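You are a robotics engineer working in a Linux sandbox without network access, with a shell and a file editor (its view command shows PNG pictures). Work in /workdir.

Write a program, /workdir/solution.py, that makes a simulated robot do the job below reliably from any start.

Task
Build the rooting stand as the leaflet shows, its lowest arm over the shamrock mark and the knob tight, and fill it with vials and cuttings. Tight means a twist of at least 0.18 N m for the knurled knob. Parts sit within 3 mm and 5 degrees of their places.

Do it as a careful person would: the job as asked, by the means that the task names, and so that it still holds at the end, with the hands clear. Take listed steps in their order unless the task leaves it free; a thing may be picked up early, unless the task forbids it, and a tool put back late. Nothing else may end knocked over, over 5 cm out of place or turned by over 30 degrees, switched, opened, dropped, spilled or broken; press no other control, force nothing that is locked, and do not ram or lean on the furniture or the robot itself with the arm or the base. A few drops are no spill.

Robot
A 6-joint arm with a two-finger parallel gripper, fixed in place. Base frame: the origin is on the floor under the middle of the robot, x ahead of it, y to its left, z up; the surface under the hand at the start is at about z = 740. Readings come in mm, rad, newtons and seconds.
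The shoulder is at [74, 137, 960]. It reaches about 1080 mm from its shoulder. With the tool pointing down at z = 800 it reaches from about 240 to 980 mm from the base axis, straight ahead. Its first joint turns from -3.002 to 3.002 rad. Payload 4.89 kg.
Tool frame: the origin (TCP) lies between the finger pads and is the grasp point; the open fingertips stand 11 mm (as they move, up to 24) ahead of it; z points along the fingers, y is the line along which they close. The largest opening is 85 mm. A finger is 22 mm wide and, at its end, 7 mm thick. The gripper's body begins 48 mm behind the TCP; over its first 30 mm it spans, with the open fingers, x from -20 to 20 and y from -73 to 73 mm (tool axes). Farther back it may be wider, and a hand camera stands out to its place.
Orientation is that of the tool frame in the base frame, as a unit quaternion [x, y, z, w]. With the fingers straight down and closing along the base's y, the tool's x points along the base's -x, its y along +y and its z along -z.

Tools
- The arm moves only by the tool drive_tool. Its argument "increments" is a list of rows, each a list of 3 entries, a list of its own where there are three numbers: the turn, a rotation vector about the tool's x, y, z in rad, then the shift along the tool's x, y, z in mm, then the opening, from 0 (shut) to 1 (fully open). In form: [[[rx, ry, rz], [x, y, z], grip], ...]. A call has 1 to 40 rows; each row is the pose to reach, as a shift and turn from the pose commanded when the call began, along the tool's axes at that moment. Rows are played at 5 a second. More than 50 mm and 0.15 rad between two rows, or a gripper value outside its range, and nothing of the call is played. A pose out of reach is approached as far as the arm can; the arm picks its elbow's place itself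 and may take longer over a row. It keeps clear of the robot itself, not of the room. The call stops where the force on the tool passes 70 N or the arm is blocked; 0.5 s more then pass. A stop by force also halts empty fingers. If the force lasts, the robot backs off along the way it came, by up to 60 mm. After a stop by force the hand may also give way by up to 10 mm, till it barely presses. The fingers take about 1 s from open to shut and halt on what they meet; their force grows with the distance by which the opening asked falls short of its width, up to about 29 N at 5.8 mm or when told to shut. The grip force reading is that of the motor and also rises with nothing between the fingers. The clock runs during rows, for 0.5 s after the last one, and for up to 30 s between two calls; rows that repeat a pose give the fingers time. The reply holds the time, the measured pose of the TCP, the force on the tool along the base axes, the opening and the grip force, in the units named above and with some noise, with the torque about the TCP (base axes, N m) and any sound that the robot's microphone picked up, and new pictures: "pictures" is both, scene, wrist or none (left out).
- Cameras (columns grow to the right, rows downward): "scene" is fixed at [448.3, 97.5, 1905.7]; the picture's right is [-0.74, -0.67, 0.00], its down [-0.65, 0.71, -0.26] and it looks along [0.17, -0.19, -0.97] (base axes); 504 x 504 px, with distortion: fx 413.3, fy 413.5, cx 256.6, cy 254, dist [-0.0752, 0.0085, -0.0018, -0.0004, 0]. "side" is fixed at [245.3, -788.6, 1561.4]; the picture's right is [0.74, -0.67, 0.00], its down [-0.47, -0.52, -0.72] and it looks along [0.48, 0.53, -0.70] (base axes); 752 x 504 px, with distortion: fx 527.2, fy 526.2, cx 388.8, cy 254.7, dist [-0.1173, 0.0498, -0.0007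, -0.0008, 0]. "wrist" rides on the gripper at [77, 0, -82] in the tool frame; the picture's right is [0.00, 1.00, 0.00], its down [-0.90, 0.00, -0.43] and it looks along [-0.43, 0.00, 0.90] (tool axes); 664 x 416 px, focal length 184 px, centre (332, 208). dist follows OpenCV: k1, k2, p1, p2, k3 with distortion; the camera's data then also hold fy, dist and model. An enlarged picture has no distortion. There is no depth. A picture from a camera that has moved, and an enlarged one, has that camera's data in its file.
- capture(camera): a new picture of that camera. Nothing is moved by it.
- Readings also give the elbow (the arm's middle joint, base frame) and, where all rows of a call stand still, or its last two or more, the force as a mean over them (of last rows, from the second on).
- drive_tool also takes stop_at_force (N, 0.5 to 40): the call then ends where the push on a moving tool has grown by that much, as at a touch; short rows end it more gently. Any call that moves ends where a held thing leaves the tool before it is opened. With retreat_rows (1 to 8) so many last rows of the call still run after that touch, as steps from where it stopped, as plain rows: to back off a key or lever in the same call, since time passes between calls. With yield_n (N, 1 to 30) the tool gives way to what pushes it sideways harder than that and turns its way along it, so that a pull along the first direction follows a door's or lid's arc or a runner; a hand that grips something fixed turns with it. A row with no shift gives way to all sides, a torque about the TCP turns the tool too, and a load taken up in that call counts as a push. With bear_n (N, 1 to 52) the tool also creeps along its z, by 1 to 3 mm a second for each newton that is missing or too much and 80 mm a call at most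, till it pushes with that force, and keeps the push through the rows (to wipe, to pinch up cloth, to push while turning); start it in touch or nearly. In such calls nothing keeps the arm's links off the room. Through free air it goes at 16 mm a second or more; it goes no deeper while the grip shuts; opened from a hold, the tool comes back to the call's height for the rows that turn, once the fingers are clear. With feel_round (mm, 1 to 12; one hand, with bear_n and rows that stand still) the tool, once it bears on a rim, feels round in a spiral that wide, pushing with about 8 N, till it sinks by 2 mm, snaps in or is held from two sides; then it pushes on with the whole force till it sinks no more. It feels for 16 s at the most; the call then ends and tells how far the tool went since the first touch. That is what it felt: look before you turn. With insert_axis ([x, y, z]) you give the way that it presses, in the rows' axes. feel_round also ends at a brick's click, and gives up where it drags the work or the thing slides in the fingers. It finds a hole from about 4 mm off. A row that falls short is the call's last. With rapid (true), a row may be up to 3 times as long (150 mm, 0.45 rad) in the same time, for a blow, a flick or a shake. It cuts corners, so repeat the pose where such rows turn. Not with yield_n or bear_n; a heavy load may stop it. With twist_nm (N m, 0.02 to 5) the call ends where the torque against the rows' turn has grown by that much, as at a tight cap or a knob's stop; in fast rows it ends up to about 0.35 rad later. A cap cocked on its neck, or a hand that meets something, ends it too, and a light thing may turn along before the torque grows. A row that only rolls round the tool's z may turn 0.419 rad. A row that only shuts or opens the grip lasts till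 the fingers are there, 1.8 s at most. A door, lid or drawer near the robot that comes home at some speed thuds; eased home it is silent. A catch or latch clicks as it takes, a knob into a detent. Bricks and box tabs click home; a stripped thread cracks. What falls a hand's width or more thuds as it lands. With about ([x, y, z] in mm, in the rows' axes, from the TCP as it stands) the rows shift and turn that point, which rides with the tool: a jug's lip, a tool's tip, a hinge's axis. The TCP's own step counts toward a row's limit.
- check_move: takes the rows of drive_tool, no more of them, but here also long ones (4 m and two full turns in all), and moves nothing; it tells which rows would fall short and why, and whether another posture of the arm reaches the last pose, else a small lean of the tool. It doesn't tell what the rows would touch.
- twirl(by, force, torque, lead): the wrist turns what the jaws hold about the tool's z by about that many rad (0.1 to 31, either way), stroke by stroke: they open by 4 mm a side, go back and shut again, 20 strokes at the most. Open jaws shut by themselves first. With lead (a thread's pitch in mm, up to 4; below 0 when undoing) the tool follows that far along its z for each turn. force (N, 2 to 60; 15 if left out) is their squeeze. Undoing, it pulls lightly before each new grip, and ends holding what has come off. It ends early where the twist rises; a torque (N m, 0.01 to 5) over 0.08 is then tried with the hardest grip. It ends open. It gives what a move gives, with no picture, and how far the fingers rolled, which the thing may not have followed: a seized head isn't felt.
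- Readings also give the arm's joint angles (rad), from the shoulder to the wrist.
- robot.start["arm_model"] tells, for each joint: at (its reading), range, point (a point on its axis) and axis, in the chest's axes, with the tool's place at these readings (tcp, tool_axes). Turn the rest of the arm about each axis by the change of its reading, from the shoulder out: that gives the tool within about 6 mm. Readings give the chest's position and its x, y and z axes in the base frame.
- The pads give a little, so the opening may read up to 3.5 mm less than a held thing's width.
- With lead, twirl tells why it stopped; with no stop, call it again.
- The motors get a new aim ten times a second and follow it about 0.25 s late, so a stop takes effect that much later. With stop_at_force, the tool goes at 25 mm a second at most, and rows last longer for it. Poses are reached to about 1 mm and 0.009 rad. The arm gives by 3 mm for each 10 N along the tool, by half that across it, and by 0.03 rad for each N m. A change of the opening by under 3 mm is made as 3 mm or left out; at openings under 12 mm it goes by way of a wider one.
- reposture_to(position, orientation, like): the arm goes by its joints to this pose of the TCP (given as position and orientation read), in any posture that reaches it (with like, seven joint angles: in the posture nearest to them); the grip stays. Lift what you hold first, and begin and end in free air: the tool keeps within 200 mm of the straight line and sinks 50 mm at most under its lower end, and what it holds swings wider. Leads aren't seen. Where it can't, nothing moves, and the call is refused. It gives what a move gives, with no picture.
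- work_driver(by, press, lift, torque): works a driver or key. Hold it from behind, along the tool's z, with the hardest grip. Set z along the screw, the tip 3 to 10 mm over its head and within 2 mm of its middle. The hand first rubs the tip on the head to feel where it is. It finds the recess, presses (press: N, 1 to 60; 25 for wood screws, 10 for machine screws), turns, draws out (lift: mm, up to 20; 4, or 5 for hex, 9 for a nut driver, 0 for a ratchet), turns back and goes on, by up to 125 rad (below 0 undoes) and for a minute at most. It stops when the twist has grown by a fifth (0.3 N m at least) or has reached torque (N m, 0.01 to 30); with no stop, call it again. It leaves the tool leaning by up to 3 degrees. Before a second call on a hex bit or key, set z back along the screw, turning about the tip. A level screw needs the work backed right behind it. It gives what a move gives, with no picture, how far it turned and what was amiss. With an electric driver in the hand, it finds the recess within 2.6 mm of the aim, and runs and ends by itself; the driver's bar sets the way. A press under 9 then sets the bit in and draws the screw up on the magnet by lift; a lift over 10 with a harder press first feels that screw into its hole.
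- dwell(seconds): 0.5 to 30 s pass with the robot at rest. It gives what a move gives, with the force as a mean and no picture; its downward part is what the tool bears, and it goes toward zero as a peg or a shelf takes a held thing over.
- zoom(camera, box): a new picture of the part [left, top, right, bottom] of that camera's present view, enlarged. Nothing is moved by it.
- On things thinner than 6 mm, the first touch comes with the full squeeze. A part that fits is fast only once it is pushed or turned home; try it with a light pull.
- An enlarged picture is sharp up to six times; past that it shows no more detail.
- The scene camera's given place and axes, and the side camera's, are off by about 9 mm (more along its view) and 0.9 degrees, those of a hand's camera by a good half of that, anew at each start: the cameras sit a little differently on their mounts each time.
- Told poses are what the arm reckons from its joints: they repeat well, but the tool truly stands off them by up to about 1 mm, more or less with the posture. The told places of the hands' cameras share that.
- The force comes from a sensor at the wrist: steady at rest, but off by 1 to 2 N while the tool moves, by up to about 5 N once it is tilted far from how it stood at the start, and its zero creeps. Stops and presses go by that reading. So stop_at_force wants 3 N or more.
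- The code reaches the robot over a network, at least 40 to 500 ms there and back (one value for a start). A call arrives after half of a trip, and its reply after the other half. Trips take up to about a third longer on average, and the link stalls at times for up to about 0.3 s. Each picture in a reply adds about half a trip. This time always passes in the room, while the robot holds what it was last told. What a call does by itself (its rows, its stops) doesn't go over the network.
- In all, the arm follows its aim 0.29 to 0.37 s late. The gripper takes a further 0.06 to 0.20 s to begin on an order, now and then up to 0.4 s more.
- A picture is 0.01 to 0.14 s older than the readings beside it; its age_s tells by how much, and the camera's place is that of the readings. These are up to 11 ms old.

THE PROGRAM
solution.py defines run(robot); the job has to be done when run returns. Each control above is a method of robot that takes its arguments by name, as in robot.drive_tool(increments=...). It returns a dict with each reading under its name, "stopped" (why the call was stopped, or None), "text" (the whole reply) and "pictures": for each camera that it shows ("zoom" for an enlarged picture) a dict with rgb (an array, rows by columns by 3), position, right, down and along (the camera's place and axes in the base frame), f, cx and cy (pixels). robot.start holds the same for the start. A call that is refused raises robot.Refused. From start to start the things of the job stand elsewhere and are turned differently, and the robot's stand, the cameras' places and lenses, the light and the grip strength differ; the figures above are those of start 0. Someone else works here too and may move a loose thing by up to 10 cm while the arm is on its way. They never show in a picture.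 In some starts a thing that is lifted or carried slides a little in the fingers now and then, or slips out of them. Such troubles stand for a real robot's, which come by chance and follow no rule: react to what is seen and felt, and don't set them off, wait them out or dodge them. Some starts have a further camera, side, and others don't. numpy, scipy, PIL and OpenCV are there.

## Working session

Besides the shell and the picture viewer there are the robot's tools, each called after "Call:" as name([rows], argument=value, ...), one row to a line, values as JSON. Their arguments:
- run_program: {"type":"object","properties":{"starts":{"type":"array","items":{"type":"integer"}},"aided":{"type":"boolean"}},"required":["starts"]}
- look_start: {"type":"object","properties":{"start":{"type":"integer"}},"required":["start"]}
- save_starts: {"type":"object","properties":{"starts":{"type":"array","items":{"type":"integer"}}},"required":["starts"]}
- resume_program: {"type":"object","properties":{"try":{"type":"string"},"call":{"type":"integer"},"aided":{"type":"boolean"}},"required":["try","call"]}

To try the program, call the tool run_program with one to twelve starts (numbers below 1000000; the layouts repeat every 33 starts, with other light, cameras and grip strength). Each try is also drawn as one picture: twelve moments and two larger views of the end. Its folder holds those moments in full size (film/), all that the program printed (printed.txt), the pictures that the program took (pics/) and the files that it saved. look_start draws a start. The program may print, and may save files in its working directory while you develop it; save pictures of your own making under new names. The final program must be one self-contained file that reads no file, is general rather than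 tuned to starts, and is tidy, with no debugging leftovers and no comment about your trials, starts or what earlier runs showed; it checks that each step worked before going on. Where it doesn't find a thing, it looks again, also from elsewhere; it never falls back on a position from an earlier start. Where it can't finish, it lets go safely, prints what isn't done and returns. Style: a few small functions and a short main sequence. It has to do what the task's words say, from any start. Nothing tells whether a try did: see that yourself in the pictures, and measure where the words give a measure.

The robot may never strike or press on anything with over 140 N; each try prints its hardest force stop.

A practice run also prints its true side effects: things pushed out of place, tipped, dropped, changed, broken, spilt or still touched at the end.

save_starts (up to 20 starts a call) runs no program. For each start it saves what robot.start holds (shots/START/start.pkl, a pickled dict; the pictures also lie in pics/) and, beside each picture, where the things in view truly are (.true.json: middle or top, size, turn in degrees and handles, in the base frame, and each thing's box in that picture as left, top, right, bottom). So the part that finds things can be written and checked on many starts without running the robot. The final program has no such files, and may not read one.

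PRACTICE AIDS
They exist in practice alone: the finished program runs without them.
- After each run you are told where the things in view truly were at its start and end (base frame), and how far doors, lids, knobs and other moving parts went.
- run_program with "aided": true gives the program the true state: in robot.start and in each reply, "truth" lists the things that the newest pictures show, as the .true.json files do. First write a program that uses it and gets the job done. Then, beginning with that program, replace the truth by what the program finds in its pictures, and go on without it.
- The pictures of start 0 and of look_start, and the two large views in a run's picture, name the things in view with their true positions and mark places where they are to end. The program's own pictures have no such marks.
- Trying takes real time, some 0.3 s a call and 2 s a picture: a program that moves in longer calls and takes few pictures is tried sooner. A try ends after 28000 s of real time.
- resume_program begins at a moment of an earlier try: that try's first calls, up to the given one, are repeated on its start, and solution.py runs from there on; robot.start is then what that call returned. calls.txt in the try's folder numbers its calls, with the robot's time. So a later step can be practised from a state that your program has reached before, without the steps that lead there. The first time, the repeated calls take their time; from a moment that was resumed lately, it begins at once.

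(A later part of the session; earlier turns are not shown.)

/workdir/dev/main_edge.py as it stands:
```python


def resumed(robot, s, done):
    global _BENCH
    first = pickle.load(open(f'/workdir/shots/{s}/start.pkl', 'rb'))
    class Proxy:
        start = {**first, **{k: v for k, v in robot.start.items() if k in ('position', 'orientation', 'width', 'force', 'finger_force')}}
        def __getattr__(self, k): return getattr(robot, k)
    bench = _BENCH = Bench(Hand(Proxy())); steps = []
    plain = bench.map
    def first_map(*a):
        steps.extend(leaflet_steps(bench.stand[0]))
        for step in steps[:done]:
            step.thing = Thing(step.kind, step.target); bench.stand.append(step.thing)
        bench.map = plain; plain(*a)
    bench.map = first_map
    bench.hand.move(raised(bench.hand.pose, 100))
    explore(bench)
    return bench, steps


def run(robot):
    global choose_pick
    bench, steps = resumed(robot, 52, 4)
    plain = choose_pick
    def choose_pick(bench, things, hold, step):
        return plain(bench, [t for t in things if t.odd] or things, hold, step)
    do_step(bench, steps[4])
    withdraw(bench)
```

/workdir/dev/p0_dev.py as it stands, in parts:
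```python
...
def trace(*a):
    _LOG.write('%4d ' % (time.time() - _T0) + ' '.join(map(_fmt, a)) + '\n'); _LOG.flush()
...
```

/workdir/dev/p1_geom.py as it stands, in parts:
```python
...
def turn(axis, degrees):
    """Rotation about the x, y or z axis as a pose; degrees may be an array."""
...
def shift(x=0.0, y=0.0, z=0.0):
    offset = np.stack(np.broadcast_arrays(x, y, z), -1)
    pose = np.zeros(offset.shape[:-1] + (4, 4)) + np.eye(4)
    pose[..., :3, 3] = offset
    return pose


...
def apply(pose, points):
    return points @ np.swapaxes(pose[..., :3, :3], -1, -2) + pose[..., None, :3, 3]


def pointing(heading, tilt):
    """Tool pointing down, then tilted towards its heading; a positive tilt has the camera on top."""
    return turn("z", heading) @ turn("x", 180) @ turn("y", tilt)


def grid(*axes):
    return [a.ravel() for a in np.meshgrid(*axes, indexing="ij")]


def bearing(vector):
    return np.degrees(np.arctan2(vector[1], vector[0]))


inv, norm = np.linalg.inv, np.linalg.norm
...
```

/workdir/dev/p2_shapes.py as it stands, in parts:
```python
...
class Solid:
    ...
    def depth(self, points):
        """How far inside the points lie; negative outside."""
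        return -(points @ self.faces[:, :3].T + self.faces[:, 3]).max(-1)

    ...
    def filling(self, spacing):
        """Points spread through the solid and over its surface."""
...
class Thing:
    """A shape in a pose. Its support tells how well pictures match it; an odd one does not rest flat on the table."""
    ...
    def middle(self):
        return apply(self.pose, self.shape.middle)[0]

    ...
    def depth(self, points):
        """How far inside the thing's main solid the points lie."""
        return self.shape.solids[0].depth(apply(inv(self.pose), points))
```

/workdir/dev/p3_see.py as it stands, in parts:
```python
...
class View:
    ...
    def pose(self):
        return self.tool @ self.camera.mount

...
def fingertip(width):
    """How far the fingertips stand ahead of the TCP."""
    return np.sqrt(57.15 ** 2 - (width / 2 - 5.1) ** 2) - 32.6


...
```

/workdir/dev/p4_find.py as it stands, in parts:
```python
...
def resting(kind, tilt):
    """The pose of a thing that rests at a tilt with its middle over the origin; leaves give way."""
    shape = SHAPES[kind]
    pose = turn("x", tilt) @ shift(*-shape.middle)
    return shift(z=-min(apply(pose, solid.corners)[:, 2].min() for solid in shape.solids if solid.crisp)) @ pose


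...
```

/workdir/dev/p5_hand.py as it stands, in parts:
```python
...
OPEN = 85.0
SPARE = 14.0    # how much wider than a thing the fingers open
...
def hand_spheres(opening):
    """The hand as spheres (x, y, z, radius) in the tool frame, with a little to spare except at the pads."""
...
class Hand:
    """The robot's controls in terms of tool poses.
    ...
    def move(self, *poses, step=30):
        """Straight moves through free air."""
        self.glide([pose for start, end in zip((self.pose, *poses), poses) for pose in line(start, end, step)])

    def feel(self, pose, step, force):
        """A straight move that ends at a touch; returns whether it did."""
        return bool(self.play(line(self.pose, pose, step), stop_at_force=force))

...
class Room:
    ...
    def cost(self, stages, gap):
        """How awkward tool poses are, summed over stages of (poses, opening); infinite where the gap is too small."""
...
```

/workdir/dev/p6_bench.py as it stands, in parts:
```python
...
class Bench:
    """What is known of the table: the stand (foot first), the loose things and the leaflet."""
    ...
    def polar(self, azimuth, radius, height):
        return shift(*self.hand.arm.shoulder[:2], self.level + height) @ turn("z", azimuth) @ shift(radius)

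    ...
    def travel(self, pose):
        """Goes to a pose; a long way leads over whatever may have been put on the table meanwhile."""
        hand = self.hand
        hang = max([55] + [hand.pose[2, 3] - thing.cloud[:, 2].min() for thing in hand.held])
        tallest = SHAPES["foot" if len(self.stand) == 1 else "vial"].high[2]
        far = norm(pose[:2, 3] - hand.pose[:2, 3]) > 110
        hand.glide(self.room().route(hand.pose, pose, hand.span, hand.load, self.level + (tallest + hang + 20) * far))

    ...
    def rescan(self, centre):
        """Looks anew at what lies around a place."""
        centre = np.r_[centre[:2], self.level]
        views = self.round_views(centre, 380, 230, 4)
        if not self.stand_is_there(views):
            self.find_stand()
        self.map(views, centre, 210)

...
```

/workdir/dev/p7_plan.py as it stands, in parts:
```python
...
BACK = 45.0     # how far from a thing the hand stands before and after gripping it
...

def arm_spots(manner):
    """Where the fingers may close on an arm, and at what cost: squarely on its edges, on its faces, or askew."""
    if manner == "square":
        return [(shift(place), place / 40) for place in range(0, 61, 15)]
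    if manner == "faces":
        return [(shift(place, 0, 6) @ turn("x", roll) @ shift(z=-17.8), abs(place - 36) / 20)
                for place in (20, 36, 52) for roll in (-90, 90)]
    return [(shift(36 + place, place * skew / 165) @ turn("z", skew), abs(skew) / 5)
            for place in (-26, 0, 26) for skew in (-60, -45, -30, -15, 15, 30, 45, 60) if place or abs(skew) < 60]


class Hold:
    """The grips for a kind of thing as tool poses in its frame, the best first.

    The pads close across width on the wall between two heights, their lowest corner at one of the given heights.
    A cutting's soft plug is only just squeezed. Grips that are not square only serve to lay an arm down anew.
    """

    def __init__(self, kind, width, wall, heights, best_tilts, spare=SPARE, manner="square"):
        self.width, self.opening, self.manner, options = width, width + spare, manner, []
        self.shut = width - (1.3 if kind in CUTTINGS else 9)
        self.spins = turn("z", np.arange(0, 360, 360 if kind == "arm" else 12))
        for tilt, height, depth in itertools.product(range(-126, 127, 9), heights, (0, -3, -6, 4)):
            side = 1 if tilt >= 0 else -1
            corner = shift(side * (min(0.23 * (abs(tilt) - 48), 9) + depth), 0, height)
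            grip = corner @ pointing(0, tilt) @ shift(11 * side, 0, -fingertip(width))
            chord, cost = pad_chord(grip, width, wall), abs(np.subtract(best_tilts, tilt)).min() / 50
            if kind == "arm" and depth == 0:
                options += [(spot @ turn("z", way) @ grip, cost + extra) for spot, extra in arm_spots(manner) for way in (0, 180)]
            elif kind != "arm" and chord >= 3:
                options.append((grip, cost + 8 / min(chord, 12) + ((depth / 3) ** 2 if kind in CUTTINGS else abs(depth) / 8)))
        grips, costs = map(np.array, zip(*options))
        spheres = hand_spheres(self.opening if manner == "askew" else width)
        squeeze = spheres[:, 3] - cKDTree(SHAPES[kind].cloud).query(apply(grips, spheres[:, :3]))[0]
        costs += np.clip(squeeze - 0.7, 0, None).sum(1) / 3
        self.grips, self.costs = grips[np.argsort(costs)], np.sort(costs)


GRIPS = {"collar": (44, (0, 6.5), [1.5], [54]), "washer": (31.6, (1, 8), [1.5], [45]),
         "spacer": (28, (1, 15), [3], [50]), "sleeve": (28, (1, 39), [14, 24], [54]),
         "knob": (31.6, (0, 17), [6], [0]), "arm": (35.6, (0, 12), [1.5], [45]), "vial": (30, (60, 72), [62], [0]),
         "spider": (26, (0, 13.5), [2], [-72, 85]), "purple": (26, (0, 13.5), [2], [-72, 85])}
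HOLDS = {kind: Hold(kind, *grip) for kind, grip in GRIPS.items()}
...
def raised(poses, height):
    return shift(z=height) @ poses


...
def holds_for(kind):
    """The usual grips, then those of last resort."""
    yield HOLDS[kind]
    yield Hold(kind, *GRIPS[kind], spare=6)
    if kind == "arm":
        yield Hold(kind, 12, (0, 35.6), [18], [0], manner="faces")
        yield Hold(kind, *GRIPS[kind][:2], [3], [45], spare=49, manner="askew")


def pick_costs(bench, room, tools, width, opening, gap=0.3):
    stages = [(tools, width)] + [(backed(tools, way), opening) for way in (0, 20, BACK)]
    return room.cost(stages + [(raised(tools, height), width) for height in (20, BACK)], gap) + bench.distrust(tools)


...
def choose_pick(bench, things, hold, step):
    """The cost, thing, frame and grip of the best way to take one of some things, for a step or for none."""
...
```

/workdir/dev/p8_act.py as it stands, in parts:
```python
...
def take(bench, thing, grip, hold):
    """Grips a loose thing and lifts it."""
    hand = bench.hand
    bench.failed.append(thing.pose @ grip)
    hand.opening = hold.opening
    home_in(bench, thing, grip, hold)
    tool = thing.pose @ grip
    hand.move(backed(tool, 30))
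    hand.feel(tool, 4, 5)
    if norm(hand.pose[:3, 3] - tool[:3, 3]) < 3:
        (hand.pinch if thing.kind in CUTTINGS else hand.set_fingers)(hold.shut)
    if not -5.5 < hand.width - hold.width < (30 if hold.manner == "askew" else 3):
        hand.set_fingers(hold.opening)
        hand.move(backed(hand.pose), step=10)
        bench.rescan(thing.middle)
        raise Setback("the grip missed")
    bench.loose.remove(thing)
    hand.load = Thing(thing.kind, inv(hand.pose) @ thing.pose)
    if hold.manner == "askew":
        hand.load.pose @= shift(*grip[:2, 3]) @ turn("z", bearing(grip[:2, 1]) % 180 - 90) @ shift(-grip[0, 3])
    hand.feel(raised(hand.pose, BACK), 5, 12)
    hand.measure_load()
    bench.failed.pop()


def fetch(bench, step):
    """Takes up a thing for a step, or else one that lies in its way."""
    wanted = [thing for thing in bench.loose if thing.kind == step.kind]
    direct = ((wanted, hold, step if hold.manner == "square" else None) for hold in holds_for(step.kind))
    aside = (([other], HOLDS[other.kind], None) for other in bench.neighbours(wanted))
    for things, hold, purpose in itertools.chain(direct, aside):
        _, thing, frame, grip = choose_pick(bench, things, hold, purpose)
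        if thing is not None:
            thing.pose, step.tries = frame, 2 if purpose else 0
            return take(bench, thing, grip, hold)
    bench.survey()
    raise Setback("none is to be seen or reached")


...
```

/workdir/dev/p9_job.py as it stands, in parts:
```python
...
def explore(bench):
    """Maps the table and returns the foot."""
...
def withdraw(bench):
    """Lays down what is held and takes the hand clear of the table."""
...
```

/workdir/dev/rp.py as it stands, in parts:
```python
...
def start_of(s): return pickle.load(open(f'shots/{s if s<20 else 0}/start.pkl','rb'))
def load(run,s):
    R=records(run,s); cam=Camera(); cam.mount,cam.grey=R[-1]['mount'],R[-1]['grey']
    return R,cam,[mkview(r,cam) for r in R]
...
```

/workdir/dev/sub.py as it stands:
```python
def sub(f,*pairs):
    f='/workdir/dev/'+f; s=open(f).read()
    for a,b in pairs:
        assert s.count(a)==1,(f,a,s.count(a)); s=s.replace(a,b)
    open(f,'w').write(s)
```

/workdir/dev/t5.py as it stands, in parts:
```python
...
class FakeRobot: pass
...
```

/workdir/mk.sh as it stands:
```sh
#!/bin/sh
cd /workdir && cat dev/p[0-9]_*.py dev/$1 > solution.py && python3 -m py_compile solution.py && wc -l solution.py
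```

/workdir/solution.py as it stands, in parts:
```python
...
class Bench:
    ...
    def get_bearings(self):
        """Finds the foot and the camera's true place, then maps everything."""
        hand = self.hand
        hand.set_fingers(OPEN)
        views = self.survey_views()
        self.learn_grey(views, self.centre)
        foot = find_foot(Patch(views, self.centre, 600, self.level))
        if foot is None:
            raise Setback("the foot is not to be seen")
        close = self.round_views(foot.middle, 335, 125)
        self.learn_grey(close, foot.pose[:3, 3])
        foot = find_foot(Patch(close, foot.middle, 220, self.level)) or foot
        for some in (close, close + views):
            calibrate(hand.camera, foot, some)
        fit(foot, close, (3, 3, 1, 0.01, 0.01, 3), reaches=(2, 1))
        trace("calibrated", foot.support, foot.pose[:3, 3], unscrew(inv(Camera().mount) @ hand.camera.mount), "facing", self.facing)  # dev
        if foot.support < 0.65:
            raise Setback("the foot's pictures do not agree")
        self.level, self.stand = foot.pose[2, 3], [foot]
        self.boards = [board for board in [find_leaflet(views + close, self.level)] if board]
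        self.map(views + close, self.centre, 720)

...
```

```bash
cd /workdir && grep calibrated runs/044_start52/trace.txt; sed -i 's/foot.support < 0.65/foot.support < 0.3/' solution.py
```

```text
 259 calibrated 0.49 [662.02, -449.08, 741.36] [-0.95, 2.75, 3.17, 0.0, -0.0, -0.0] facing -28.70
 305 calibrated 0.49 [662.06, -449.75, 740.54] [-0.87, 2.56, 4.12, 0.0, -0.0, -0.0] facing -28.70
 346 calibrated 0.49 [662.05, -449.58, 740.79] [-0.65, 2.83, 4.05, 0.0, -0.0, -0.0] facing -28.70
 391 calibrated 0.45 [662.25, -449.73, 740.44] [-0.86, 4.07, 5.09, 0.0, -0.0, -0.0] facing -28.70
```

Call:
resume_program(try="035_start52", call=145)

```text
start 52: the program ran to its end; ended at 513 s after 83 calls; force stops 0; side effects: none; picture: runs/045_start52/film.png
truly, at the start (base frame, mm): marble foot middle [662.0, -449.0, 838.0], turned 3.0 degrees; foot collar middle [804.0, -218.0, 746.0], turned -139.0 degrees; long sleeve middle [767.0, -140.0, 760.0], turned 79.0 degrees; oak arm middle [586.0, -95.0, 746.0], turned -158.0 degrees; spacer ring middle [724.0, 5.0, 748.0], turned 168.0 degrees; oak arm middle [856.0, -89.0, 746.0], turned -59.0 degrees; spacer ring middle [705.0, -259.0, 748.0], turned -87.0 degrees; oak arm middle [1020.0, -312.0, 746.0], turned -99.0 degrees; spacer ring middle [874.0, -264.0, 748.0], turned 54.0 degrees; oak arm middle [954.0, -213.0, 746.0], turned -124.0 degrees; top washer middle [678.0, -199.0, 744.0], turned -36.0 degrees; blue vial middle [502.0, -333.0, 776.0], turned 74.0 degrees; spider plantlet middle [430.0, -468.0, 753.0], turned 145.0 degrees; blue vial middle [541.0, -771.0, 776.0], turned -17.0 degrees; purple cutting middle [217.0, -491.0, 757.0], turned -22.0 degrees; blue vial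 middle [304.0, -713.0, 776.0], turned 166.0 degrees
truly, at the end (base frame, mm): marble foot middle [662.0, -449.0, 838.0], turned 3.0 degrees; foot collar middle [661.0, -449.0, 772.0], turned -175.0 degrees; long sleeve middle [661.0, -449.0, 798.0], turned 84.0 degrees; oak arm middle [664.0, -487.0, 824.0], turned -87.0 degrees; spacer ring middle [724.0, 5.0, 748.0], turned 168.0 degrees; oak arm middle [895.0, -246.0, 746.0], turned -105.0 degrees; spacer ring middle [705.0, -259.0, 748.0], turned -87.0 degrees; oak arm middle [1020.0, -312.0, 746.0], turned -99.0 degrees; spacer ring middle [662.0, -449.0, 838.0], turned 44.0 degrees; oak arm middle [699.0, -447.0, 850.0], turned 3.0 degrees; top washer middle [678.0, -199.0, 744.0], turned -36.0 degrees; blue vial middle [502.0, -333.0, 776.0], turned 74.0 degrees; spider plantlet middle [430.0, -468.0, 753.0], turned 145.0 degrees; blue vial middle [541.0, -771.0, 776.0], turned -17.0 degrees; purple cutting middle [217.0, -491.0, 757.0], turned -22.0 degrees; blue vial middle [304.0, -713.0, 776.0], turned 166.0 degrees
4 arm it slipped out
```

```bash
cd /workdir && grep -v "view " runs/045_start52/trace.txt | sed -n '/STEP/,$p' | cut -c1-300 | head -40
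```

```text
 154 STEP 4 arm 0
 155 choice arm [864.0, -222.0, 759.0] cost 0.00 grip 0.00 place 0.00 tilt -34 at [36.0, 25.0, 6.0]
 168   play 19 [724.00 -262.00 942.10] miss [0.08, -0.02, -0.27] [0.08, -0.09, -0.0] F [0.2, -0.6, -0.6] T [0.06 0.01 -0.01] w 26.50 0.10 t 432.40  
 169   play 12 [743.60 -210.20 909.40] miss [-0.14, 0.01, -0.24] [0.01, -0.11, -0.24] F [0.1, -1.0, -0.3] T [0.16 0.01 0.00] w 26.50 0.00 t 435.60  
 170 homing 0.95 True [-0.04, 0.15, -0.32] []
 171   play 8 [863.60 -220.00 827.70] miss [0.56, -0.2, 0.27] [-0.25, 0.25, 0.05] F [-0.4, -1.2, -0.5] T [0.18 -0.05 0.01] w 26.50 0.00 t 438.10  
 171 homing 0.94 True [-0.01, 0.15, -0.41] []
 172   play 3 [864.10 -220.60 813.10] miss [-0.2, 0.33, -0.23] [0.07, -0.09, -0.14] F [-0.3, -0.8, -0.3] T [0.13 -0.04 0.00] w 26.50 0.00 t 439.60  
 173   play 8 5 [864.10 -220.60 783.00] miss [-0.41, -0.05, -0.14] [0.07, -0.09, -0.14] F [-0.7, -0.4, 0.3] T [0.08 -0.11 0.00] w 26.50 0.10 t 441.90  
 174   play 3 [864.10 -220.60 782.90] miss [-0.0, -0.0, 0.1] [0.0, -0.0, -0.0] F [-0.6, -0.4, 0.4] T [0.08 -0.07 0.00] w 11.90 29.70 t 443.60  
 175   play 3 [864.10 -220.60 782.90] miss [0.0, -0.0, 0.0] [0.0, -0.0, -0.0] F [-0.4, -0.1, 0.2] T [0.04 -0.07 -0.01] w 11.90 30.00 t 445.00  
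 177   play 10 12 [864.00 -220.30 828.00] miss [0.17, -0.27, -0.1] [0.15, -0.05, 0.0] F [0.1, -0.9, -1.9] T [0.14 0.03 -0.02] w 11.90 30.10 t 447.70  
 178 load 0.95 0.95 [-0.65, -0.16, -0.06] [-0.02, -0.14, -0.21]
 178 put down arm [581.29, -92.73, 755.66] 3.00
 179   play 21 [853.70 -204.60 885.70] miss [-162.86, -118.29, 95.76] [-4.66, 31.52, 117.87] F [0.7, -0.9, -0.4] T [0.14 0.08 -0.01] w 2.40 0.00 t 449.70 stopped in row 6: the held thing left the tool; the commanded pose is now the measured one 
 179 SETBACK it slipped out
 179 STEP 4 arm 1
 181   play 11 [769.50 -296.20 991.80] miss [0.17, 0.43, -0.37] [0.07, 0.15, -0.14] F [-2.9, -0.5, 1.3] T [0.01 -0.15 -0.19] w 25.70 0.00 t 453.10  
 182   play 10 [878.60 -120.20 1003.70] miss [0.14, 0.03, 0.74] [0.16, -0.02, 0.21] F [-0.9, -1.0, -1.7] T [0.15 -0.11 -0.01] w 25.70 0.00 t 456.10  
 184   play 15 [766.50 -183.00 1004.30] miss [0.01, -0.09, 0.14] [-0.01, -0.11, 0.05] F [0.1, -1.0, -0.8] T [0.16 0.03 -0.01] w 25.70 0.00 t 459.90  
 186   play 15 [829.50 -294.90 1004.90] miss [-0.12, -0.36, -0.46] [-0.25, -0.05, 0.05] F [-0.5, -0.3, -0.9] T [0.05 -0.06 0.00] w 25.70 0.00 t 463.80  
 190 map [[washer [678.0, -199.0, 746.0] 0.79] [arm [1021.0, -313.0, 747.0] 0.60] [spacer [705.0, -258.0, 749.0] 0.93] [arm [896.0, -246.0, 747.0] 0.78] [arm [955.0, -214.0, 747.0] 0.66]]
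 190 STEP 4 arm 2
 190 choice arm [955.0, -214.0, 747.0] cost 1.43 grip 0.36 place 0.07 tilt 27 at [6.0, -0.0, 27.0]
 194   play 19 [895.10 -279.10 901.60] miss [-0.47, -0.06, 0.33] [0.02, -0.16, -0.02] F [-1.5, -1.4, 0.2] T [0.22 -0.17 -0.01] w 49.70 0.10 t 473.20  
 195   play 10 [918.60 -271.20 862.60] miss [0.73, -0.17, -0.28] [-0.12, 0.09, -0.12] F [-1.8, -0.7, 0.6] T [0.10 -0.19 -0.09] w 49.70 0.00 t 475.90  
 196 homing 0.95 True [-0.05, -0.16, 0.09] []
 197   play 6 [961.50 -203.90 807.50] miss [-0.31, -0.09, 0.57] [0.0, 0.08, -0.41] F [-2.2, -1.7, 0.7] T [0.21 -0.23 -0.06] w 49.70 0.10 t 478.00  
 197 homing 0.92 True [-0.02, 0.13, 0.03] []
 198   play 3 [964.20 -198.30 795.00] miss [-0.68, -0.65, -0.67] [-0.26, 0.05, 0.26] F [-2.1, -1.1, 1.0] T [0.13 -0.20 -0.07] w 49.70 0.00 t 479.50  
 199   play 8 5 [972.90 -185.90 767.80] miss [0.5, 0.05, 0.43] [0.22, -0.1, 0.28] F [-2.2, -0.8, 1.2] T [0.08 -0.21 -0.09] w 49.70 0.10 t 481.90  
 200   play 3 [972.90 -185.90 768.10] miss [0.14, -0.0, -0.27] [0.23, -0.06, -0.31] F [-1.8, -0.8, 0.9] T [0.07 -0.17 -0.07] w 35.10 30.90 t 483.80  
 201   play 3 [972.90 -185.90 768.10] miss [0.0, 0.0, 0.0] [-0.0, 0.0, -0.0] F [-2.1, -0.9, 1.4] T [0.08 -0.18 -0.09] w 35.10 30.70 t 485.10  
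 203   play 9 12 [973.20 -186.10 812.30] miss [-0.37, 0.37, 0.71] [0.0, -0.0, 0.0] F [-1.9, -1.1, -0.8] T [0.22 -0.22 -0.08] w 35.10 31.00 t 487.60  
 203 load 0.89 0.89 [0.24, -0.22, 0.0] [-0.01, 0.16, -0.06]
 207   play 22 [689.80 -400.70 1037.40] miss [0.4, 0.89, -0.14] [-0.08, 0.13, 0.23] F [0.7, 0.0, -1.0] T [-0.02 0.18 0.00] w 35.10 31.50 t 493.00  
 208 stand 0.77 [0.37, -0.36, 0.04] 0.00
 208 load 0.90 0.90 [0.25, -0.0, -0.33] [-0.11, 0.11, 0.08]
 209   play 5 [666.20 -449.40 984.90] miss [0.24, -0.23, 0.55] [-0.04, -0.25, -0.23] F [0.8, 0.2, -0.8] T [-0.06 0.17 0.03] w 35.10 30.90 t 495.10  
 219   play 40 5 [666.70 -449.20 874.10] miss [1.21, -0.09, -2.54] [0.16, 0.35, -0.19] F [0.3, -0.6, 0.1] T [0.03 0.11 -0.01] w 35.10 31.60 t 503.90 stopped in row 40: the force on the tool changed by as much as was asked; the commanded pose now lies on the row's line, as far along as the tool got 
```

```bash
cd /workdir && grep -B4 -A2 "STEP 8 arm 0" runs/035_start52/trace.txt | cut -c1-200; awk '$2>655 && $2<700' runs/035_start52/calls.txt | tr '\n' ';'; sed -i 's/resumed(robot, 52, 4)/resumed(robot, 52, 8)/; s/steps\[4\])/steps[8])/' dev/main_edge.py; ./mk.sh main_edge.py; sed -i 's/foot.support < 0.65/foot.support < 0.2/' solution.py
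```

```text
1172   play 3 [661.80 -439.40 912.40] miss [-0.07, -0.0, 0.07] [-0.0, 0.0, -0.0] F [-0.2, 2.0, -2.4] T [-0.46 -0.07 0.04] w 42.40 0.00 t 682.00  
1174   play 7 [659.70 -407.80 944.40] miss [-0.05, 0.8, -0.01] [0.1, 0.11, -0.05] F [-0.2, 2.5, -2.0] T [-0.48 -0.08 0.02] w 42.40 0.10 t 684.20  
1174 view 95
1174 seated spacer 1 0.76 [-0.55, 0.13, 0.13] [-0.03, -1.52, 0.12]
1174 STEP 8 arm 0
1180   play 21 [260.20 -478.60 1092.50] miss [0.58, 0.55, 1.84] [-0.18, -0.24, 0.22] F [0.5, -0.8, -1.0] T [0.12 0.07 -0.01] w 42.40 0.20 t 690.40  
1181   play 5 [218.80 -454.20 1111.30] miss [-1.07, -0.25, -0.52] [0.11, 0.35, -0.07] F [0.0, -1.5, -0.5] T [0.23 0.00 0.00] w 42.40 0.10 t 692.10  
296 655.7 s drive_tool;297 658.1 s drive_tool;298 660.0 s drive_tool;299 661.3 s drive_tool;300 663.8 s drive_tool;301 663.9 s zoom;302 667.9 s drive_tool;303 667.9 s zoom;304 669.9 s drive_tool;305 670.0 s zoom;306 672.1 s drive_tool;307 679.0 s drive_tool;308 680.7 s drive_tool;309 682.0 s drive_tool;310 684.2 s drive_tool;311 684.2 s zoom;312 690.4 s drive_tool;313 692.1 s drive_tool;314 692.2 s zoom;315 695.0 s drive_tool;316 695.0 s zoom;317 697.8 s drive_tool;318 697.8 s zoom;1638 solution.py
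```

Call:
resume_program(try="035_start52", call=311)

```text
start 52: the program crashed; ended at 2023 s after 557 calls; force stops 0; side effects: none; picture: runs/046_start52/film.png
truly, at the start (base frame, mm): marble foot middle [662.0, -449.0, 838.0], turned 3.0 degrees; foot collar middle [804.0, -218.0, 746.0], turned -139.0 degrees; long sleeve middle [767.0, -140.0, 760.0], turned 79.0 degrees; oak arm middle [586.0, -95.0, 746.0], turned -158.0 degrees; spacer ring middle [724.0, 5.0, 748.0], turned 168.0 degrees; oak arm middle [856.0, -89.0, 746.0], turned -59.0 degrees; spacer ring middle [705.0, -259.0, 748.0], turned -87.0 degrees; oak arm middle [1020.0, -312.0, 746.0], turned -99.0 degrees; spacer ring middle [874.0, -264.0, 748.0], turned 54.0 degrees; oak arm middle [954.0, -213.0, 746.0], turned -124.0 degrees; top washer middle [678.0, -199.0, 744.0], turned -36.0 degrees; blue vial middle [502.0, -333.0, 776.0], turned 74.0 degrees; spider plantlet middle [430.0, -468.0, 753.0], turned 145.0 degrees; blue vial middle [541.0, -771.0, 776.0], turned -17.0 degrees; purple cutting middle [217.0, -491.0, 757.0], turned -22.0 degrees; blue vial middle [304.0, -713.0, 776.0], turned 166.0 degrees
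truly, at the end (base frame, mm): marble foot middle [590.0, -330.0, 838.0], turned 3.0 degrees; foot collar middle [590.0, -330.0, 772.0], turned -176.0 degrees; long sleeve middle [591.0, -330.0, 798.0], turned 76.0 degrees; oak arm middle [592.0, -368.0, 822.0], turned -88.0 degrees; spacer ring middle [754.0, 24.0, 748.0], turned 80.0 degrees; oak arm middle [863.0, -221.0, 758.0], turned -130.0 degrees; spacer ring middle [705.0, -263.0, 748.0], turned -87.0 degrees; oak arm middle [1070.0, -318.0, 746.0], turned -100.0 degrees; spacer ring middle [590.0, -330.0, 839.0], turned 45.0 degrees; oak arm middle [628.0, -328.0, 851.0], turned 3.0 degrees; top washer middle [678.0, -199.0, 744.0], turned -36.0 degrees; blue vial middle [498.0, -330.0, 776.0], turned 79.0 degrees; spider plantlet middle [430.0, -468.0, 753.0], turned 145.0 degrees; blue vial middle [541.0, -771.0, 776.0], turned -17.0 degrees; purple cutting middle [217.0, -491.0, 757.0], turned -22.0 degrees; blue vial middle [304.0, -713.0, 776.0], turned 166.0 degrees
PRESS  of base, trunk or arm so far: 77 N
stop
8 arm things are not where they were
8 arm the grip missed
8 arm the grip missed
8 arm the grip missed
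8 arm none is to be seen or reached
8 arm none is to be seen or reached
8 arm none is to be seen or reached
8 arm none is to be seen or reached
8 arm none is to be seen or reached
8 arm none is to be seen or reached
8 arm none is to be seen or reached
8 arm none is to be seen or reached
8 arm none is to be seen or reached
8 arm none is to be seen or reached
8 arm none is to be seen or reached
8 arm none is to be seen or reached
8 arm none is to be seen or reached
8 arm none is to be seen or reached
8 arm none is to be seen or reached
8 arm none is to be seen or reached
Traceback (most recent call last):
  File "solution.py", line 1637, in run
    do_step(bench, steps[8])
    ~~~~~~~^^^^^^^^^^^^^^^^^
  File "solution.py", line 1558, in do_step
    raise Unfinished(f"{step.kind}: {trouble}")
<run_path>.Unfinished: arm: none is to be seen or reached
```

```bash
cd /workdir; head -5 runs/046_start52/trace.txt | cut -c1-250; grep -v "view \|  play" runs/046_start52/trace.txt | cut -c1-900 | head -24; head -3 runs/046_start52/calls.txt
```

```text
 183 PRESS  of base, trunk or arm so far: 77 N
stop
 183   play 6 [828.10 -237.90 1061.90] miss [0.31, 0.58, 0.05] [-0.0, -0.0, 0.0] F [-5.6, 1.0, 1.4] T [-0.06 0.28 -0.60] w 85.30 0.10 t 624.90  
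 184   play 3 [828.10 -237.90 1061.70] miss [0.2, -0.0, -0.01] [-0.07, -0.03, 0.08] F [-5.6, 1.2, 1.6] T [-0.08 0.30 -0.63] w 85.30 0.00 t 626.20  
 185   route 299 15557.79 -99.00 [-99.0, 98.89]
 183 PRESS  of base, trunk or arm so far: 77 N
stop
 185   route 299 15557.79 -99.00 [-99.0, 98.89]
 223 calibrated 0.29 [590.35, -330.25, 740.58] [-1.5, 2.99, 4.3, 0.0, -0.0, -0.0] facing -28.70
 270 map [[foot [590.0, -330.0, 838.0] 0.29] [collar [590.0, -330.0, 773.0] 0.00] [sleeve [590.0, -330.0, 799.0] 0.00] [arm [579.0, -366.0, 825.0] 0.00] [spacer [590.0, -330.0, 839.0] 0.00] [arm [626.0, -341.0, 853.0] 0.00] [spacer [590.0, -330.0, 867.0] 0.00] [arm [601.0, -294.0, 881.0] 0.00] [spacer [590.0, -330.0, 895.0] 0.00] [tall rack [382.0, -686.0, 761.0] 0.85] [low rack [456.0, -612.0, 756.0] 0.84] [knob [343.0, -429.0, 752.0] 0.88] [vial [304.0, -714.0, 776.0] 0.87] [vial [541.0, -771.0, 777.0] 0.86] [vial [499.0, -330.0, 776.0] 0.81] [spacer [755.0, 24.0, 748.0] 0.80] [washer [678.0, -199.0, 745.0] 0.78] [vial [511.0, -466.0, 754.0] 0.74] [spacer [705.0, -264.0, 748.0] 0.74] [arm [1020.0, -312.0, 747.0] 0.63] [vial [511.0, -463.0, 754.0] 0.47] [spider [430.0, -468.0, 755.0] 0.86] [purple [217.0, -492.0, 757.0] 0.82] [spider [655.0, -602.0, 756.0] 0.81] [purple [373.0, -892.0, 
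 270 STEP 8 arm 0
 272 choice arm [1020.0, -312.0, 747.0] cost 8.62 grip 6.00 place 0.00 tilt 45 at [2.0, -9.0, 27.0]
 283 homing 0.92 True [0.53, 0.43, -0.07] []
 285 homing 0.47 False [0.56, 0.41, -0.14] [arm]
 294 map [[arm [1056.0, -257.0, 747.0] 0.79]]
 294 SETBACK things are not where they were
 294 STEP 8 arm 1
 295 choice arm [1056.0, -257.0, 747.0] cost 12.45 grip 12.00 place 0.00 tilt 45 at [5.0, -17.0, 27.0]
 299 homing 0.93 True [0.23, -0.03, -0.03] []
 300 homing 0.84 True [-0.07, 1.07, -0.12] []
 316 map [[arm [1060.0, -276.0, 747.0] 0.76]]
 316 SETBACK the grip missed
 316 STEP 8 arm 2
 317 choice arm [1060.0, -276.0, 747.0] cost 14.30 grip 13.62 place 0.00 tilt -36 at [6.0, -16.0, 28.0]
 319 homing 0.90 True [0.61, -0.82, 0.01] []
 321 homing 0.76 True [0.66, -0.83, -0.06] []
 334 map [[arm [1066.0, -299.0, 746.0] 0.79]]
 334 SETBACK the grip missed
 334 STEP 8 arm 3
1 1.4 s drive_tool
2 6.0 s drive_tool
3 6.0 s zoom
```

```bash
cd /workdir && grep -v "view " runs/046_start52/trace.txt | sed -n '/STEP 8 arm 1/,/STEP 8 arm 4/p' | grep -v " map " | cut -c1-250 | grep -A9 "homing" | grep -v "^--" | awk 'length>0' | head -48; grep -n "view" runs/046_start52/trace.txt | sed -n '20,50p' | tr '\n' ' '
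```

```text
 299 homing 0.93 True [0.23, -0.03, -0.03] []
 300   play 6 [1023.20 -199.20 799.20] miss [-0.61, -0.14, -0.08] [-0.11, 0.04, 0.13] F [-1.8, 0.7, -1.7] T [-0.16 -0.34 0.08] w 85.30 0.00 t 761.70  
 300 homing 0.84 True [-0.07, 1.07, -0.12] []
 301   play 3 [1031.10 -206.40 788.80] miss [0.23, 0.52, 0.42] [0.02, 0.11, -0.08] F [-1.4, 1.2, -1.1] T [-0.18 -0.23 0.01] w 85.30 0.00 t 763.20  
 302   play 8 5 [1046.80 -220.20 767.70] miss [0.19, -0.17, 0.11] [0.02, 0.11, -0.08] F [-1.8, 0.9, -2.1] T [-0.21 -0.34 0.07] w 85.30 0.10 t 765.50  
 303   play 3 [1046.90 -220.00 768.80] miss [0.73, -0.21, -0.82] [0.08, 0.11, -0.08] F [-2.6, 2.0, 1.4] T [-0.17 -0.36 0.10] w 26.70 1.00 t 767.70  
 304   play 3 [1046.90 -220.00 768.70] miss [-0.07, -0.0, 0.07] [0.0, 0.0, -0.0] F [-2.5, 2.2, 1.6] T [-0.17 -0.34 0.07] w 26.70 0.50 t 769.00  
 305   play 3 [1046.70 -220.10 767.70] miss [-0.76, 0.21, 0.65] [-0.08, -0.11, 0.08] F [-2.7, 0.7, -1.6] T [-0.16 -0.41 0.14] w 84.80 0.10 t 771.10  
 305   play 3 [1046.60 -220.10 767.70] miss [-0.05, 0.07, -0.05] [0.0, 0.0, 0.0] F [-2.7, 1.0, -1.3] T [-0.16 -0.38 0.12] w 84.80 0.00 t 772.50  
 306   play 7 [1023.60 -197.90 799.60] miss [-0.12, -0.45, -0.16] [-0.0, -0.0, 0.0] F [-1.6, 1.0, -1.4] T [-0.17 -0.28 0.03] w 84.80 0.00 t 774.60  
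 308   play 21 [991.70 -284.70 853.00] miss [0.29, -0.47, 0.07] [0.09, 0.29, 0.14] F [-2.1, 0.2, -0.2] T [0.02 -0.24 -0.06] w 84.80 0.00 t 779.70  
 310   play 18 [935.80 -374.20 936.40] miss [-0.53, 0.24, -0.25] [-0.18, 0.4, 0.07] F [-4.0, 0.4, 0.3] T [0.01 -0.24 -0.37] w 84.80 0.00 t 784.00  
 319 homing 0.90 True [0.61, -0.82, 0.01] []
 320   play 8 [1031.90 -225.40 804.90] miss [-0.06, 0.05, 0.49] [0.05, 0.01, 0.24] F [-1.5, 0.5, -0.8] T [-0.09 -0.24 0.07] w 84.80 0.10 t 800.20  
 321 homing 0.76 True [0.66, -0.83, -0.06] []
 321   play 3 [1037.60 -230.80 793.20] miss [0.43, -0.19, -0.49] [-0.14, 0.02, -0.09] F [-1.5, 0.8, -1.7] T [-0.17 -0.29 0.05] w 84.80 0.10 t 801.70  
 322   play 8 5 [1051.70 -243.10 768.30] miss [-0.18, -0.21, 0.65] [-0.14, 0.02, -0.09] F [-1.6, 1.1, -1.5] T [-0.20 -0.29 0.03] w 84.80 0.10 t 804.10  
 324   play 3 [1051.80 -242.40 768.90] miss [-0.04, 0.6, -0.71] [0.08, -0.17, 0.02] F [-1.6, 0.7, -0.6] T [-0.12 -0.23 0.04] w 27.30 0.10 t 806.40  
 325   play 3 [1051.80 -242.30 769.00] miss [-0.01, 0.08, -0.12] [-0.0, -0.0, -0.0] F [-1.6, 0.7, -0.9] T [-0.14 -0.26 0.03] w 27.30 0.40 t 807.70  
 325   play 3 [1051.80 -242.30 768.80] miss [0.12, 0.0, 0.16] [-0.0, -0.0, -0.0] F [-1.4, 0.5, -1.4] T [-0.10 -0.26 0.05] w 84.50 0.00 t 809.80  
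 326   play 3 [1051.80 -242.30 768.80] miss [0.0, -0.0, -0.0] [-0.0, -0.0, -0.0] F [-1.5, 0.7, -1.3] T [-0.12 -0.26 0.05] w 84.50 0.10 t 811.20  
 327   play 7 [1032.00 -225.30 806.00] miss [-0.72, -0.13, -0.44] [-0.0, -0.0, -0.0] F [-1.5, 0.5, -1.7] T [-0.13 -0.31 0.05] w 84.50 0.10 t 813.30  
 329   play 22 [931.80 -406.50 951.40] miss [-0.04, 0.15, -0.02] [-0.11, -0.3, 0.49] F [-4.6, 0.0, 1.2] T [-0.03 -0.17 -0.38] w 84.50 0.00 t 818.50  
 331   play 17 [975.50 -122.00 958.00] miss [0.52, -0.09, -0.43] [-0.03, 0.03, 0.05] F [-1.6, 0.4, -0.9] T [-0.07 -0.24 0.06] w 84.50 0.10 t 822.80  
 339 homing 0.93 True [0.49, 0.16, -0.02] []
 340   play 6 [1031.60 -243.50 800.20] miss [0.42, -0.18, -0.55] [0.05, 0.01, 0.21] F [-2.2, 1.2, -1.7] T [-0.21 -0.38 0.06] w 84.50 0.10 t 836.90  
 341 homing 0.92 True [0.23, 0.47, -0.08] []
 341   play 3 [1039.60 -250.10 788.10] miss [-0.56, -0.13, 0.55] [0.13, -0.09, 0.08] F [-2.4, 1.1, -1.5] T [-0.18 -0.36 0.08] w 84.50 0.00 t 838.40  
 342   play 8 5 [1055.00 -264.90 768.10] miss [0.48, 0.97, -0.23] [0.13, -0.09, 0.08] F [-2.3, 1.6, -1.6] T [-0.24 -0.37 0.04] w 84.50 0.10 t 840.80  
 343   play 3 [1055.80 -264.00 769.20] miss [0.78, -1.21, -0.77] [-0.19, -0.01, -0.2] F [-2.1, 2.4, 0.7] T [-0.24 -0.32 -0.01] w 27.50 1.10 t 842.90  
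 344   play 3 [1055.80 -264.00 769.20] miss [0.0, -0.0, -0.0] [0.0, 0.0, 0.0] F [-2.2, 2.2, 0.8] T [-0.24 -0.34 0.01] w 27.50 0.60 t 844.20  
 345   play 3 [1055.50 -264.10 767.60] miss [-1.24, 0.27, 1.02] [0.0, 0.0, 0.0] F [-2.3, 1.1, -1.5] T [-0.18 -0.37 0.07] w 85.30 0.00 t 846.30  
 346   play 3 [1055.50 -264.10 767.60] miss [0.0, 0.0, 0.0] [0.0, 0.0, 0.0] F [-2.3, 1.2, -1.6] T [-0.20 -0.37 0.07] w 85.30 0.10 t 847.60  
 347   play 7 [1032.00 -243.40 799.40] miss [0.12, -0.2, 0.37] [-0.0, 0.0, -0.0] F [-2.2, 0.8, -2.2] T [-0.20 -0.41 0.08] w 85.30 0.00 t 849.80  
 349   play 21 [1011.00 -176.30 931.90] miss [0.34, -0.25, -0.75] [0.18, 0.09, 0.13] F [-0.5, 0.1, -1.5] T [-0.06 -0.12 0.02] w 85.30 0.00 t 854.80  
 350   play 10 [984.30 -143.80 957.10] miss [0.04, -0.22, 0.7] [-0.15, -0.02, -0.1] F [-0.1, -0.2, -1.5] T [-0.01 -0.06 0.01] w 85.30 0.00 t 857.60  
47: 221 view 19 53: 283 view 20 56: 285 view 21 60: 289 view 22 62: 291 view 23 64: 292 view 24 71: 299 view 25 74: 300 view 26 86: 311 view 27 88: 313 view 28 90: 314 view 29 96: 319 view 30 99: 321 view 31 109: 329 view 32 111: 331 view 33 113: 333 view 34 120: 339 view 35 123: 341 view 36 134: 351 view 37 136: 353 view 38 141: 358 view 39 143: 360 view 40 145: 362 view 41 147: 364 view 42 149: 366 view 43 151: 367 view 44 153: 369 view 45 155: 371 view 46 157: 373 view 47 160: 377 view 48 162: 379 view 49 
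```

```bash
cd /workdir && ls -d runs/*_start4 runs/*_start37; for d in runs/*_start4; do echo $d; tail -3 $d/printed.txt | cut -c1-200; done; d=$(ls -d runs/*_start4 | tail -1); grep -v "view \|  play" $d/trace.txt | grep -B3 -A3 "not where" | cut -c1-260 | head -30; echo; grep -h -A1 "homing.*False" runs/03[2-5]*/trace.txt | grep -c homing; python3 - <<'E'
import glob,re,numpy as np
# radial distance of every picked thing in recent runs, and moves by the other person
for d in sorted(glob.glob('runs/03[2-5]_start*')):
    L=[l for l in open(d+'/trace.txt') if ' choice ' in l or 'not where' in l]
    P=[(m[1],np.array([float(x) for x in m[2].split(',')])) if (m:=re.search(r'choice (\w+) \[([^\]]*)\]',l)) else None for l in L]
    far=max((np.hypot(p[1][0]-60,p[1][1]),p[0]) for p in P if p)
    mv=[(P[i-1][0],int(np.hypot(P[i-1][1][0]-60,P[i-1][1][1])),int(np.hypot(P[i+1][1][0]-60,P[i+1][1][1])),int(np.linalg.norm(P[i+1][1]-P[i-1][1]))) for i,p in enumerate(P[:-1]) if p is None and P[i-1] and P[i+1]]
    print(d[5:],int(far[0]),far[1],mv)
E
```

```text
runs/008_start4
runs/011_start4
runs/027_start4
runs/033_start4
runs/035_start37
runs/042_start37
runs/008_start4
runs/011_start4
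23 min support 0.74
runs/027_start4
8 arm none is to be seen or reached
8 arm the grip missed
The stand is built and filled.
runs/033_start4
8 arm none is to be seen or reached
8 arm none is to be seen or reached
Stopped, as arm: none is to be seen or reached. Not done: arm, washer, knob, vial, vial, vial, vial, spider, purple, spider, purple.
 887 homing 0.93 0.93 [0.37, -0.22, -0.08] []
 889 homing 0.50 0.00 [0.37, -0.17, -0.15] [arm]
 904 map [[arm [393.0, 1047.0, 746.0] 0.78]]
 904 SETBACK things are not where they were
 904 STEP 8 arm 1
 975 map [[foot [388.0, 553.0, 838.0] 0.53] [collar [388.0, 553.0, 772.0] 0.00] [sleeve [388.0, 553.0, 798.0] 0.00] [arm [358.0, 531.0, 824.0] 0.00] [spacer [388.0, 553.0, 838.0] 0.00] [arm [410.0, 523.0, 852.0] 0.00] [spacer [388.0, 553.0, 866.0] 0.00] [arm [
 975 SETBACK none is to be seen or reached

4
032_start10 1021 purple []
032_start11 944 arm []
032_start12 1025 arm []
032_start13 950 spacer []
032_start15 986 arm [('purple', 673, 693, 21)]
032_start16 993 arm []
032_start2 918 spider [('collar', 454, 429, 93)]
032_start3 944 spider []
032_start5 988 arm [('spider', 774, 488, 427)]
032_start6 992 spacer []
032_start7 934 arm []
032_start8 929 washer []
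033_start0 976 purple []
033_start1 993 arm []
033_start12 1026 arm []
033_start13 951 spacer []
033_start15 987 arm []
033_start18 990 arm [('arm', 543, 563, 66)]
033_start19 1010 arm [('collar', 776, 800, 54)]
033_start2 918 spider []
033_start3 943 spider []
033_start4 1005 arm []
033_start8 929 washer [('sleeve', 925, 841, 88), ('purple', 445, 457, 58)]
033_start9 997 purple []
034_start10 1021 purple []
034_start11 944 arm []
034_start13 951 spacer []
034_start14 1068 arm [('arm', 1068, 920, 238), ('arm', 1068, 1068, 1), ('arm', 1068, 1068, 0), ('arm', 1068, 1068, 1), ('arm', 1068, 1068, 0), ('arm', 1068, 919, 239)]
034_start16 993 arm []
034_start17 956 arm []
034_start18 989 arm []
034_start5 988 arm [('spider', 774, 488, 427)]
034_start6 992 spacer [('washer', 699, 728, 80)]
034_start7 934 arm [('arm', 552, 618, 81)]
034_start8 929 washer [('sleeve', 645, 669, 67), ('purple', 445, 457, 54)]
034_start9 997 purple [('sleeve', 716, 786, 69), ('spider', 403, 418, 30)]
035_start33 974 purple []
035_start34 994 arm [('arm', 773, 826, 73)]
035_start35 918 spider []
035_start36 943 spider []
035_start37 1010 arm []
035_start40 935 arm []
035_start45 1026 arm [('spacer', 698, 741, 92)]
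035_start46 952 spacer []
035_start47 1069 arm []
035_start48 986 arm []
035_start51 989 arm [('arm', 763, 727, 62)]
035_start52 1037 arm [('arm', 1010, 1028, 66)]
```

```bash
cd /workdir && python3 - <<'E'
exec(open('dev/sub.py').read())
sub('p2_shapes.py',('''        """How far inside the thing's main solid the points lie."""
        return self.shape.solids[0].depth(apply(inv(self.pose), points))
''','''        """How far inside the thing's firm solids the points lie."""
        return np.max([solid.depth(apply(inv(self.pose), points)) for solid in self.shape.solids if solid.crisp], 0)
'''))
sub('p7_plan.py',('''def arm_spots(manner):
    """Where the fingers may close on an arm, and at what cost: squarely on its edges, on its faces, or askew."""
    if manner == "square":
        return [(shift(place), place / 40) for place in range(0, 61, 15)]
    if manner == "faces":
        return [(shift(place, 0, 6) @ turn("x", roll) @ shift(z=-17.8), abs(place - 36) / 20)
                for place in (20, 36, 52) for roll in (-90, 90)]
    return [(shift(36 + place, place * skew / 165) @ turn("z", skew), abs(skew) / 5)
            for place in (-26, 0, 26) for skew in (-60, -45, -30, -15, 15, 30, 45, 60) if place or abs(skew) < 60]
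''','''def arm_spots(by_faces):
    """Where the fingers may close on an arm's edges or faces, and at what cost."""
    if not by_faces:
        return [(shift(place), place / 40) for place in range(0, 61, 15)]
    return [(shift(place, 0, 6) @ turn("x", roll) @ shift(z=-17.8), abs(place - 36) / 20)
            for place in (20, 36, 52) for roll in (-90, 90)]
'''),
("Grips that are not square only serve to lay an arm down anew.","An arm is taken by its faces only to lay it flat."),
('spare=SPARE, manner="square"):','spare=SPARE, by_faces=False):'),
('self.manner, options = width, width + spare, manner, []','self.by_faces, options = width, width + spare, by_faces, []'),
('in arm_spots(manner) for','in arm_spots(by_faces) for'),
('hand_spheres(self.opening if manner == "askew" else width)','hand_spheres(width)'),
('''[18], [0], manner="faces")
        yield Hold(kind, *GRIPS[kind][:2], [3], [45], spare=49, manner="askew")
''','''[18], [0], by_faces=True)
'''))
open('dev/p7_plan.py','a').write('''

def choose_pull(bench, thing):
    """A tool pose with the shut fingertips on a far thing's top and the pose to pull it to, or None."""
    room, outward = bench.room(without=thing), bearing(thing.middle - bench.hand.arm.shoulder)
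    body = apply(thing.pose, thing.shape.solids[0].filling(8))
    top = body[body[:, 2] > body[:, 2].max() - 1]
    spots = 0.8 * (top - top.mean(0))
    k, heading, tilt = grid(range(len(spots)), (-40, -20, 0, 20, 40), (45, 55, 65))
    tools = shift(*(top.mean(0) + spots[k]).T) @ pointing(outward + heading, tilt) @ shift(11, 0, -fingertip(0))
    costs = pick_costs(bench, room, tools, 0, 0) + norm(spots[k], axis=1) / 15
    for length, way in itertools.product((110, 60), outward + np.array((0, -25, 25, -50, 50))):
        pull = turn("z", way) @ shift(-length) @ turn("z", -way)
        totals = costs + pick_costs(bench, room, pull @ tools, 0, 0)
        swept = body + np.linspace(0.3, 1, 6)[:, None, None] * pull[:3, 3]
        if np.isfinite(totals.min()) and room.tree.query(swept)[0].min() > 8:
            return tools[totals.argmin()], pull @ tools[totals.argmin()]
    return None
''')
sub('p8_act.py',('(30 if hold.manner == "askew" else 3)','3'),
('''    if hold.manner == "askew":
        hand.load.pose @= shift(*grip[:2, 3]) @ turn("z", bearing(grip[:2, 1]) % 180 - 90) @ shift(-grip[0, 3])
''',''),
('step if hold.manner == "square" else None','None if hold.by_faces else step'),
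('def fetch(bench, step):','''def draw_near(bench, thing, start, end):
    """Pulls a thing closer over the table."""
    hand = bench.hand
    bench.failed.append(start)
    hand.opening = 0.0
    bench.travel(raised(start, BACK))
    if hand.feel(raised(start, -7), 3, 4) or True:
        hand.feel(raised(end, hand.pose[2, 3] - start[2, 3]), 5, 15)
    hand.move(raised(hand.pose, BACK), step=10)
    hand.opening = OPEN
    bench.rescan(hand.pose[:3, 3])


def fetch(bench, step):'''))
E
cat > dev/main_drag.py <<'E'


def run(robot):
    global _BENCH
    bench = _BENCH = Bench(Hand(robot))
    explore(bench)
    far = lambda t: -norm((t.middle - bench.hand.arm.shoulder)[:2])
    todo = sorted([t for t in bench.loose if t.kind == 'arm'], key=far)[:2] + [min((t for t in bench.loose if t.kind == k), key=far) for k in ('washer', 'spacer', 'collar', 'knob')]
    for old in todo:
        thing = min((t for t in bench.loose if t.kind == old.kind), key=lambda t: norm(t.middle - old.middle))
        pull = choose_pull(bench, thing)
        if pull is None: print(thing.kind, 'no pull'); continue
        draw_near(bench, thing, *pull)
        goal = thing.middle + (pull[1] - pull[0])[:3, 3]
        new = min((t for t in bench.loose if t.kind == old.kind), key=lambda t: norm(t.middle - goal))
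        print(thing.kind, thing.middle.round(), 'goal', goal.round(), 'now', new.middle.round(), new.pose[2, 2].round(2))
    withdraw(bench)
E
./mk.sh main_drag.py
cat > dev/t38.py <<'E'
exec(open('dev/t5.py').read().split('STACK=')[0])
rb=FakeRobot(); rb.start=start_of(4); B=Bench(Hand(rb)); B.boards=[]
for kind in ('arm','washer'):
  for yaw in (0,30,60,90,120,180) if kind=='arm' else (0,):
    out=[]
    for r in range(960,1160,15):
        t=Thing(kind,B.polar(20,r,0)@turn('z',yaw)@resting(kind,0)); t.support=.8; B.loose=[t]
        g=choose_pick(B,[t],HOLDS[kind],None)[1] is not None if not out or out[-1]=='g' else False
        out.append('g' if g else 'p' if choose_pull(B,t) is not None else '-')
    print(kind,yaw,''.join(out),flush=True)
E
python3 dev/t38.py
```

```text
1651 solution.py
arm 0 ggggggggggp---
arm 30 gggggggggpp---
arm 60 ggggpppppp----
arm 90 ppppppppp-----
arm 120 gggppppppp----
arm 180 gggggggggpp---
washer 0 ggggggggp-----
```

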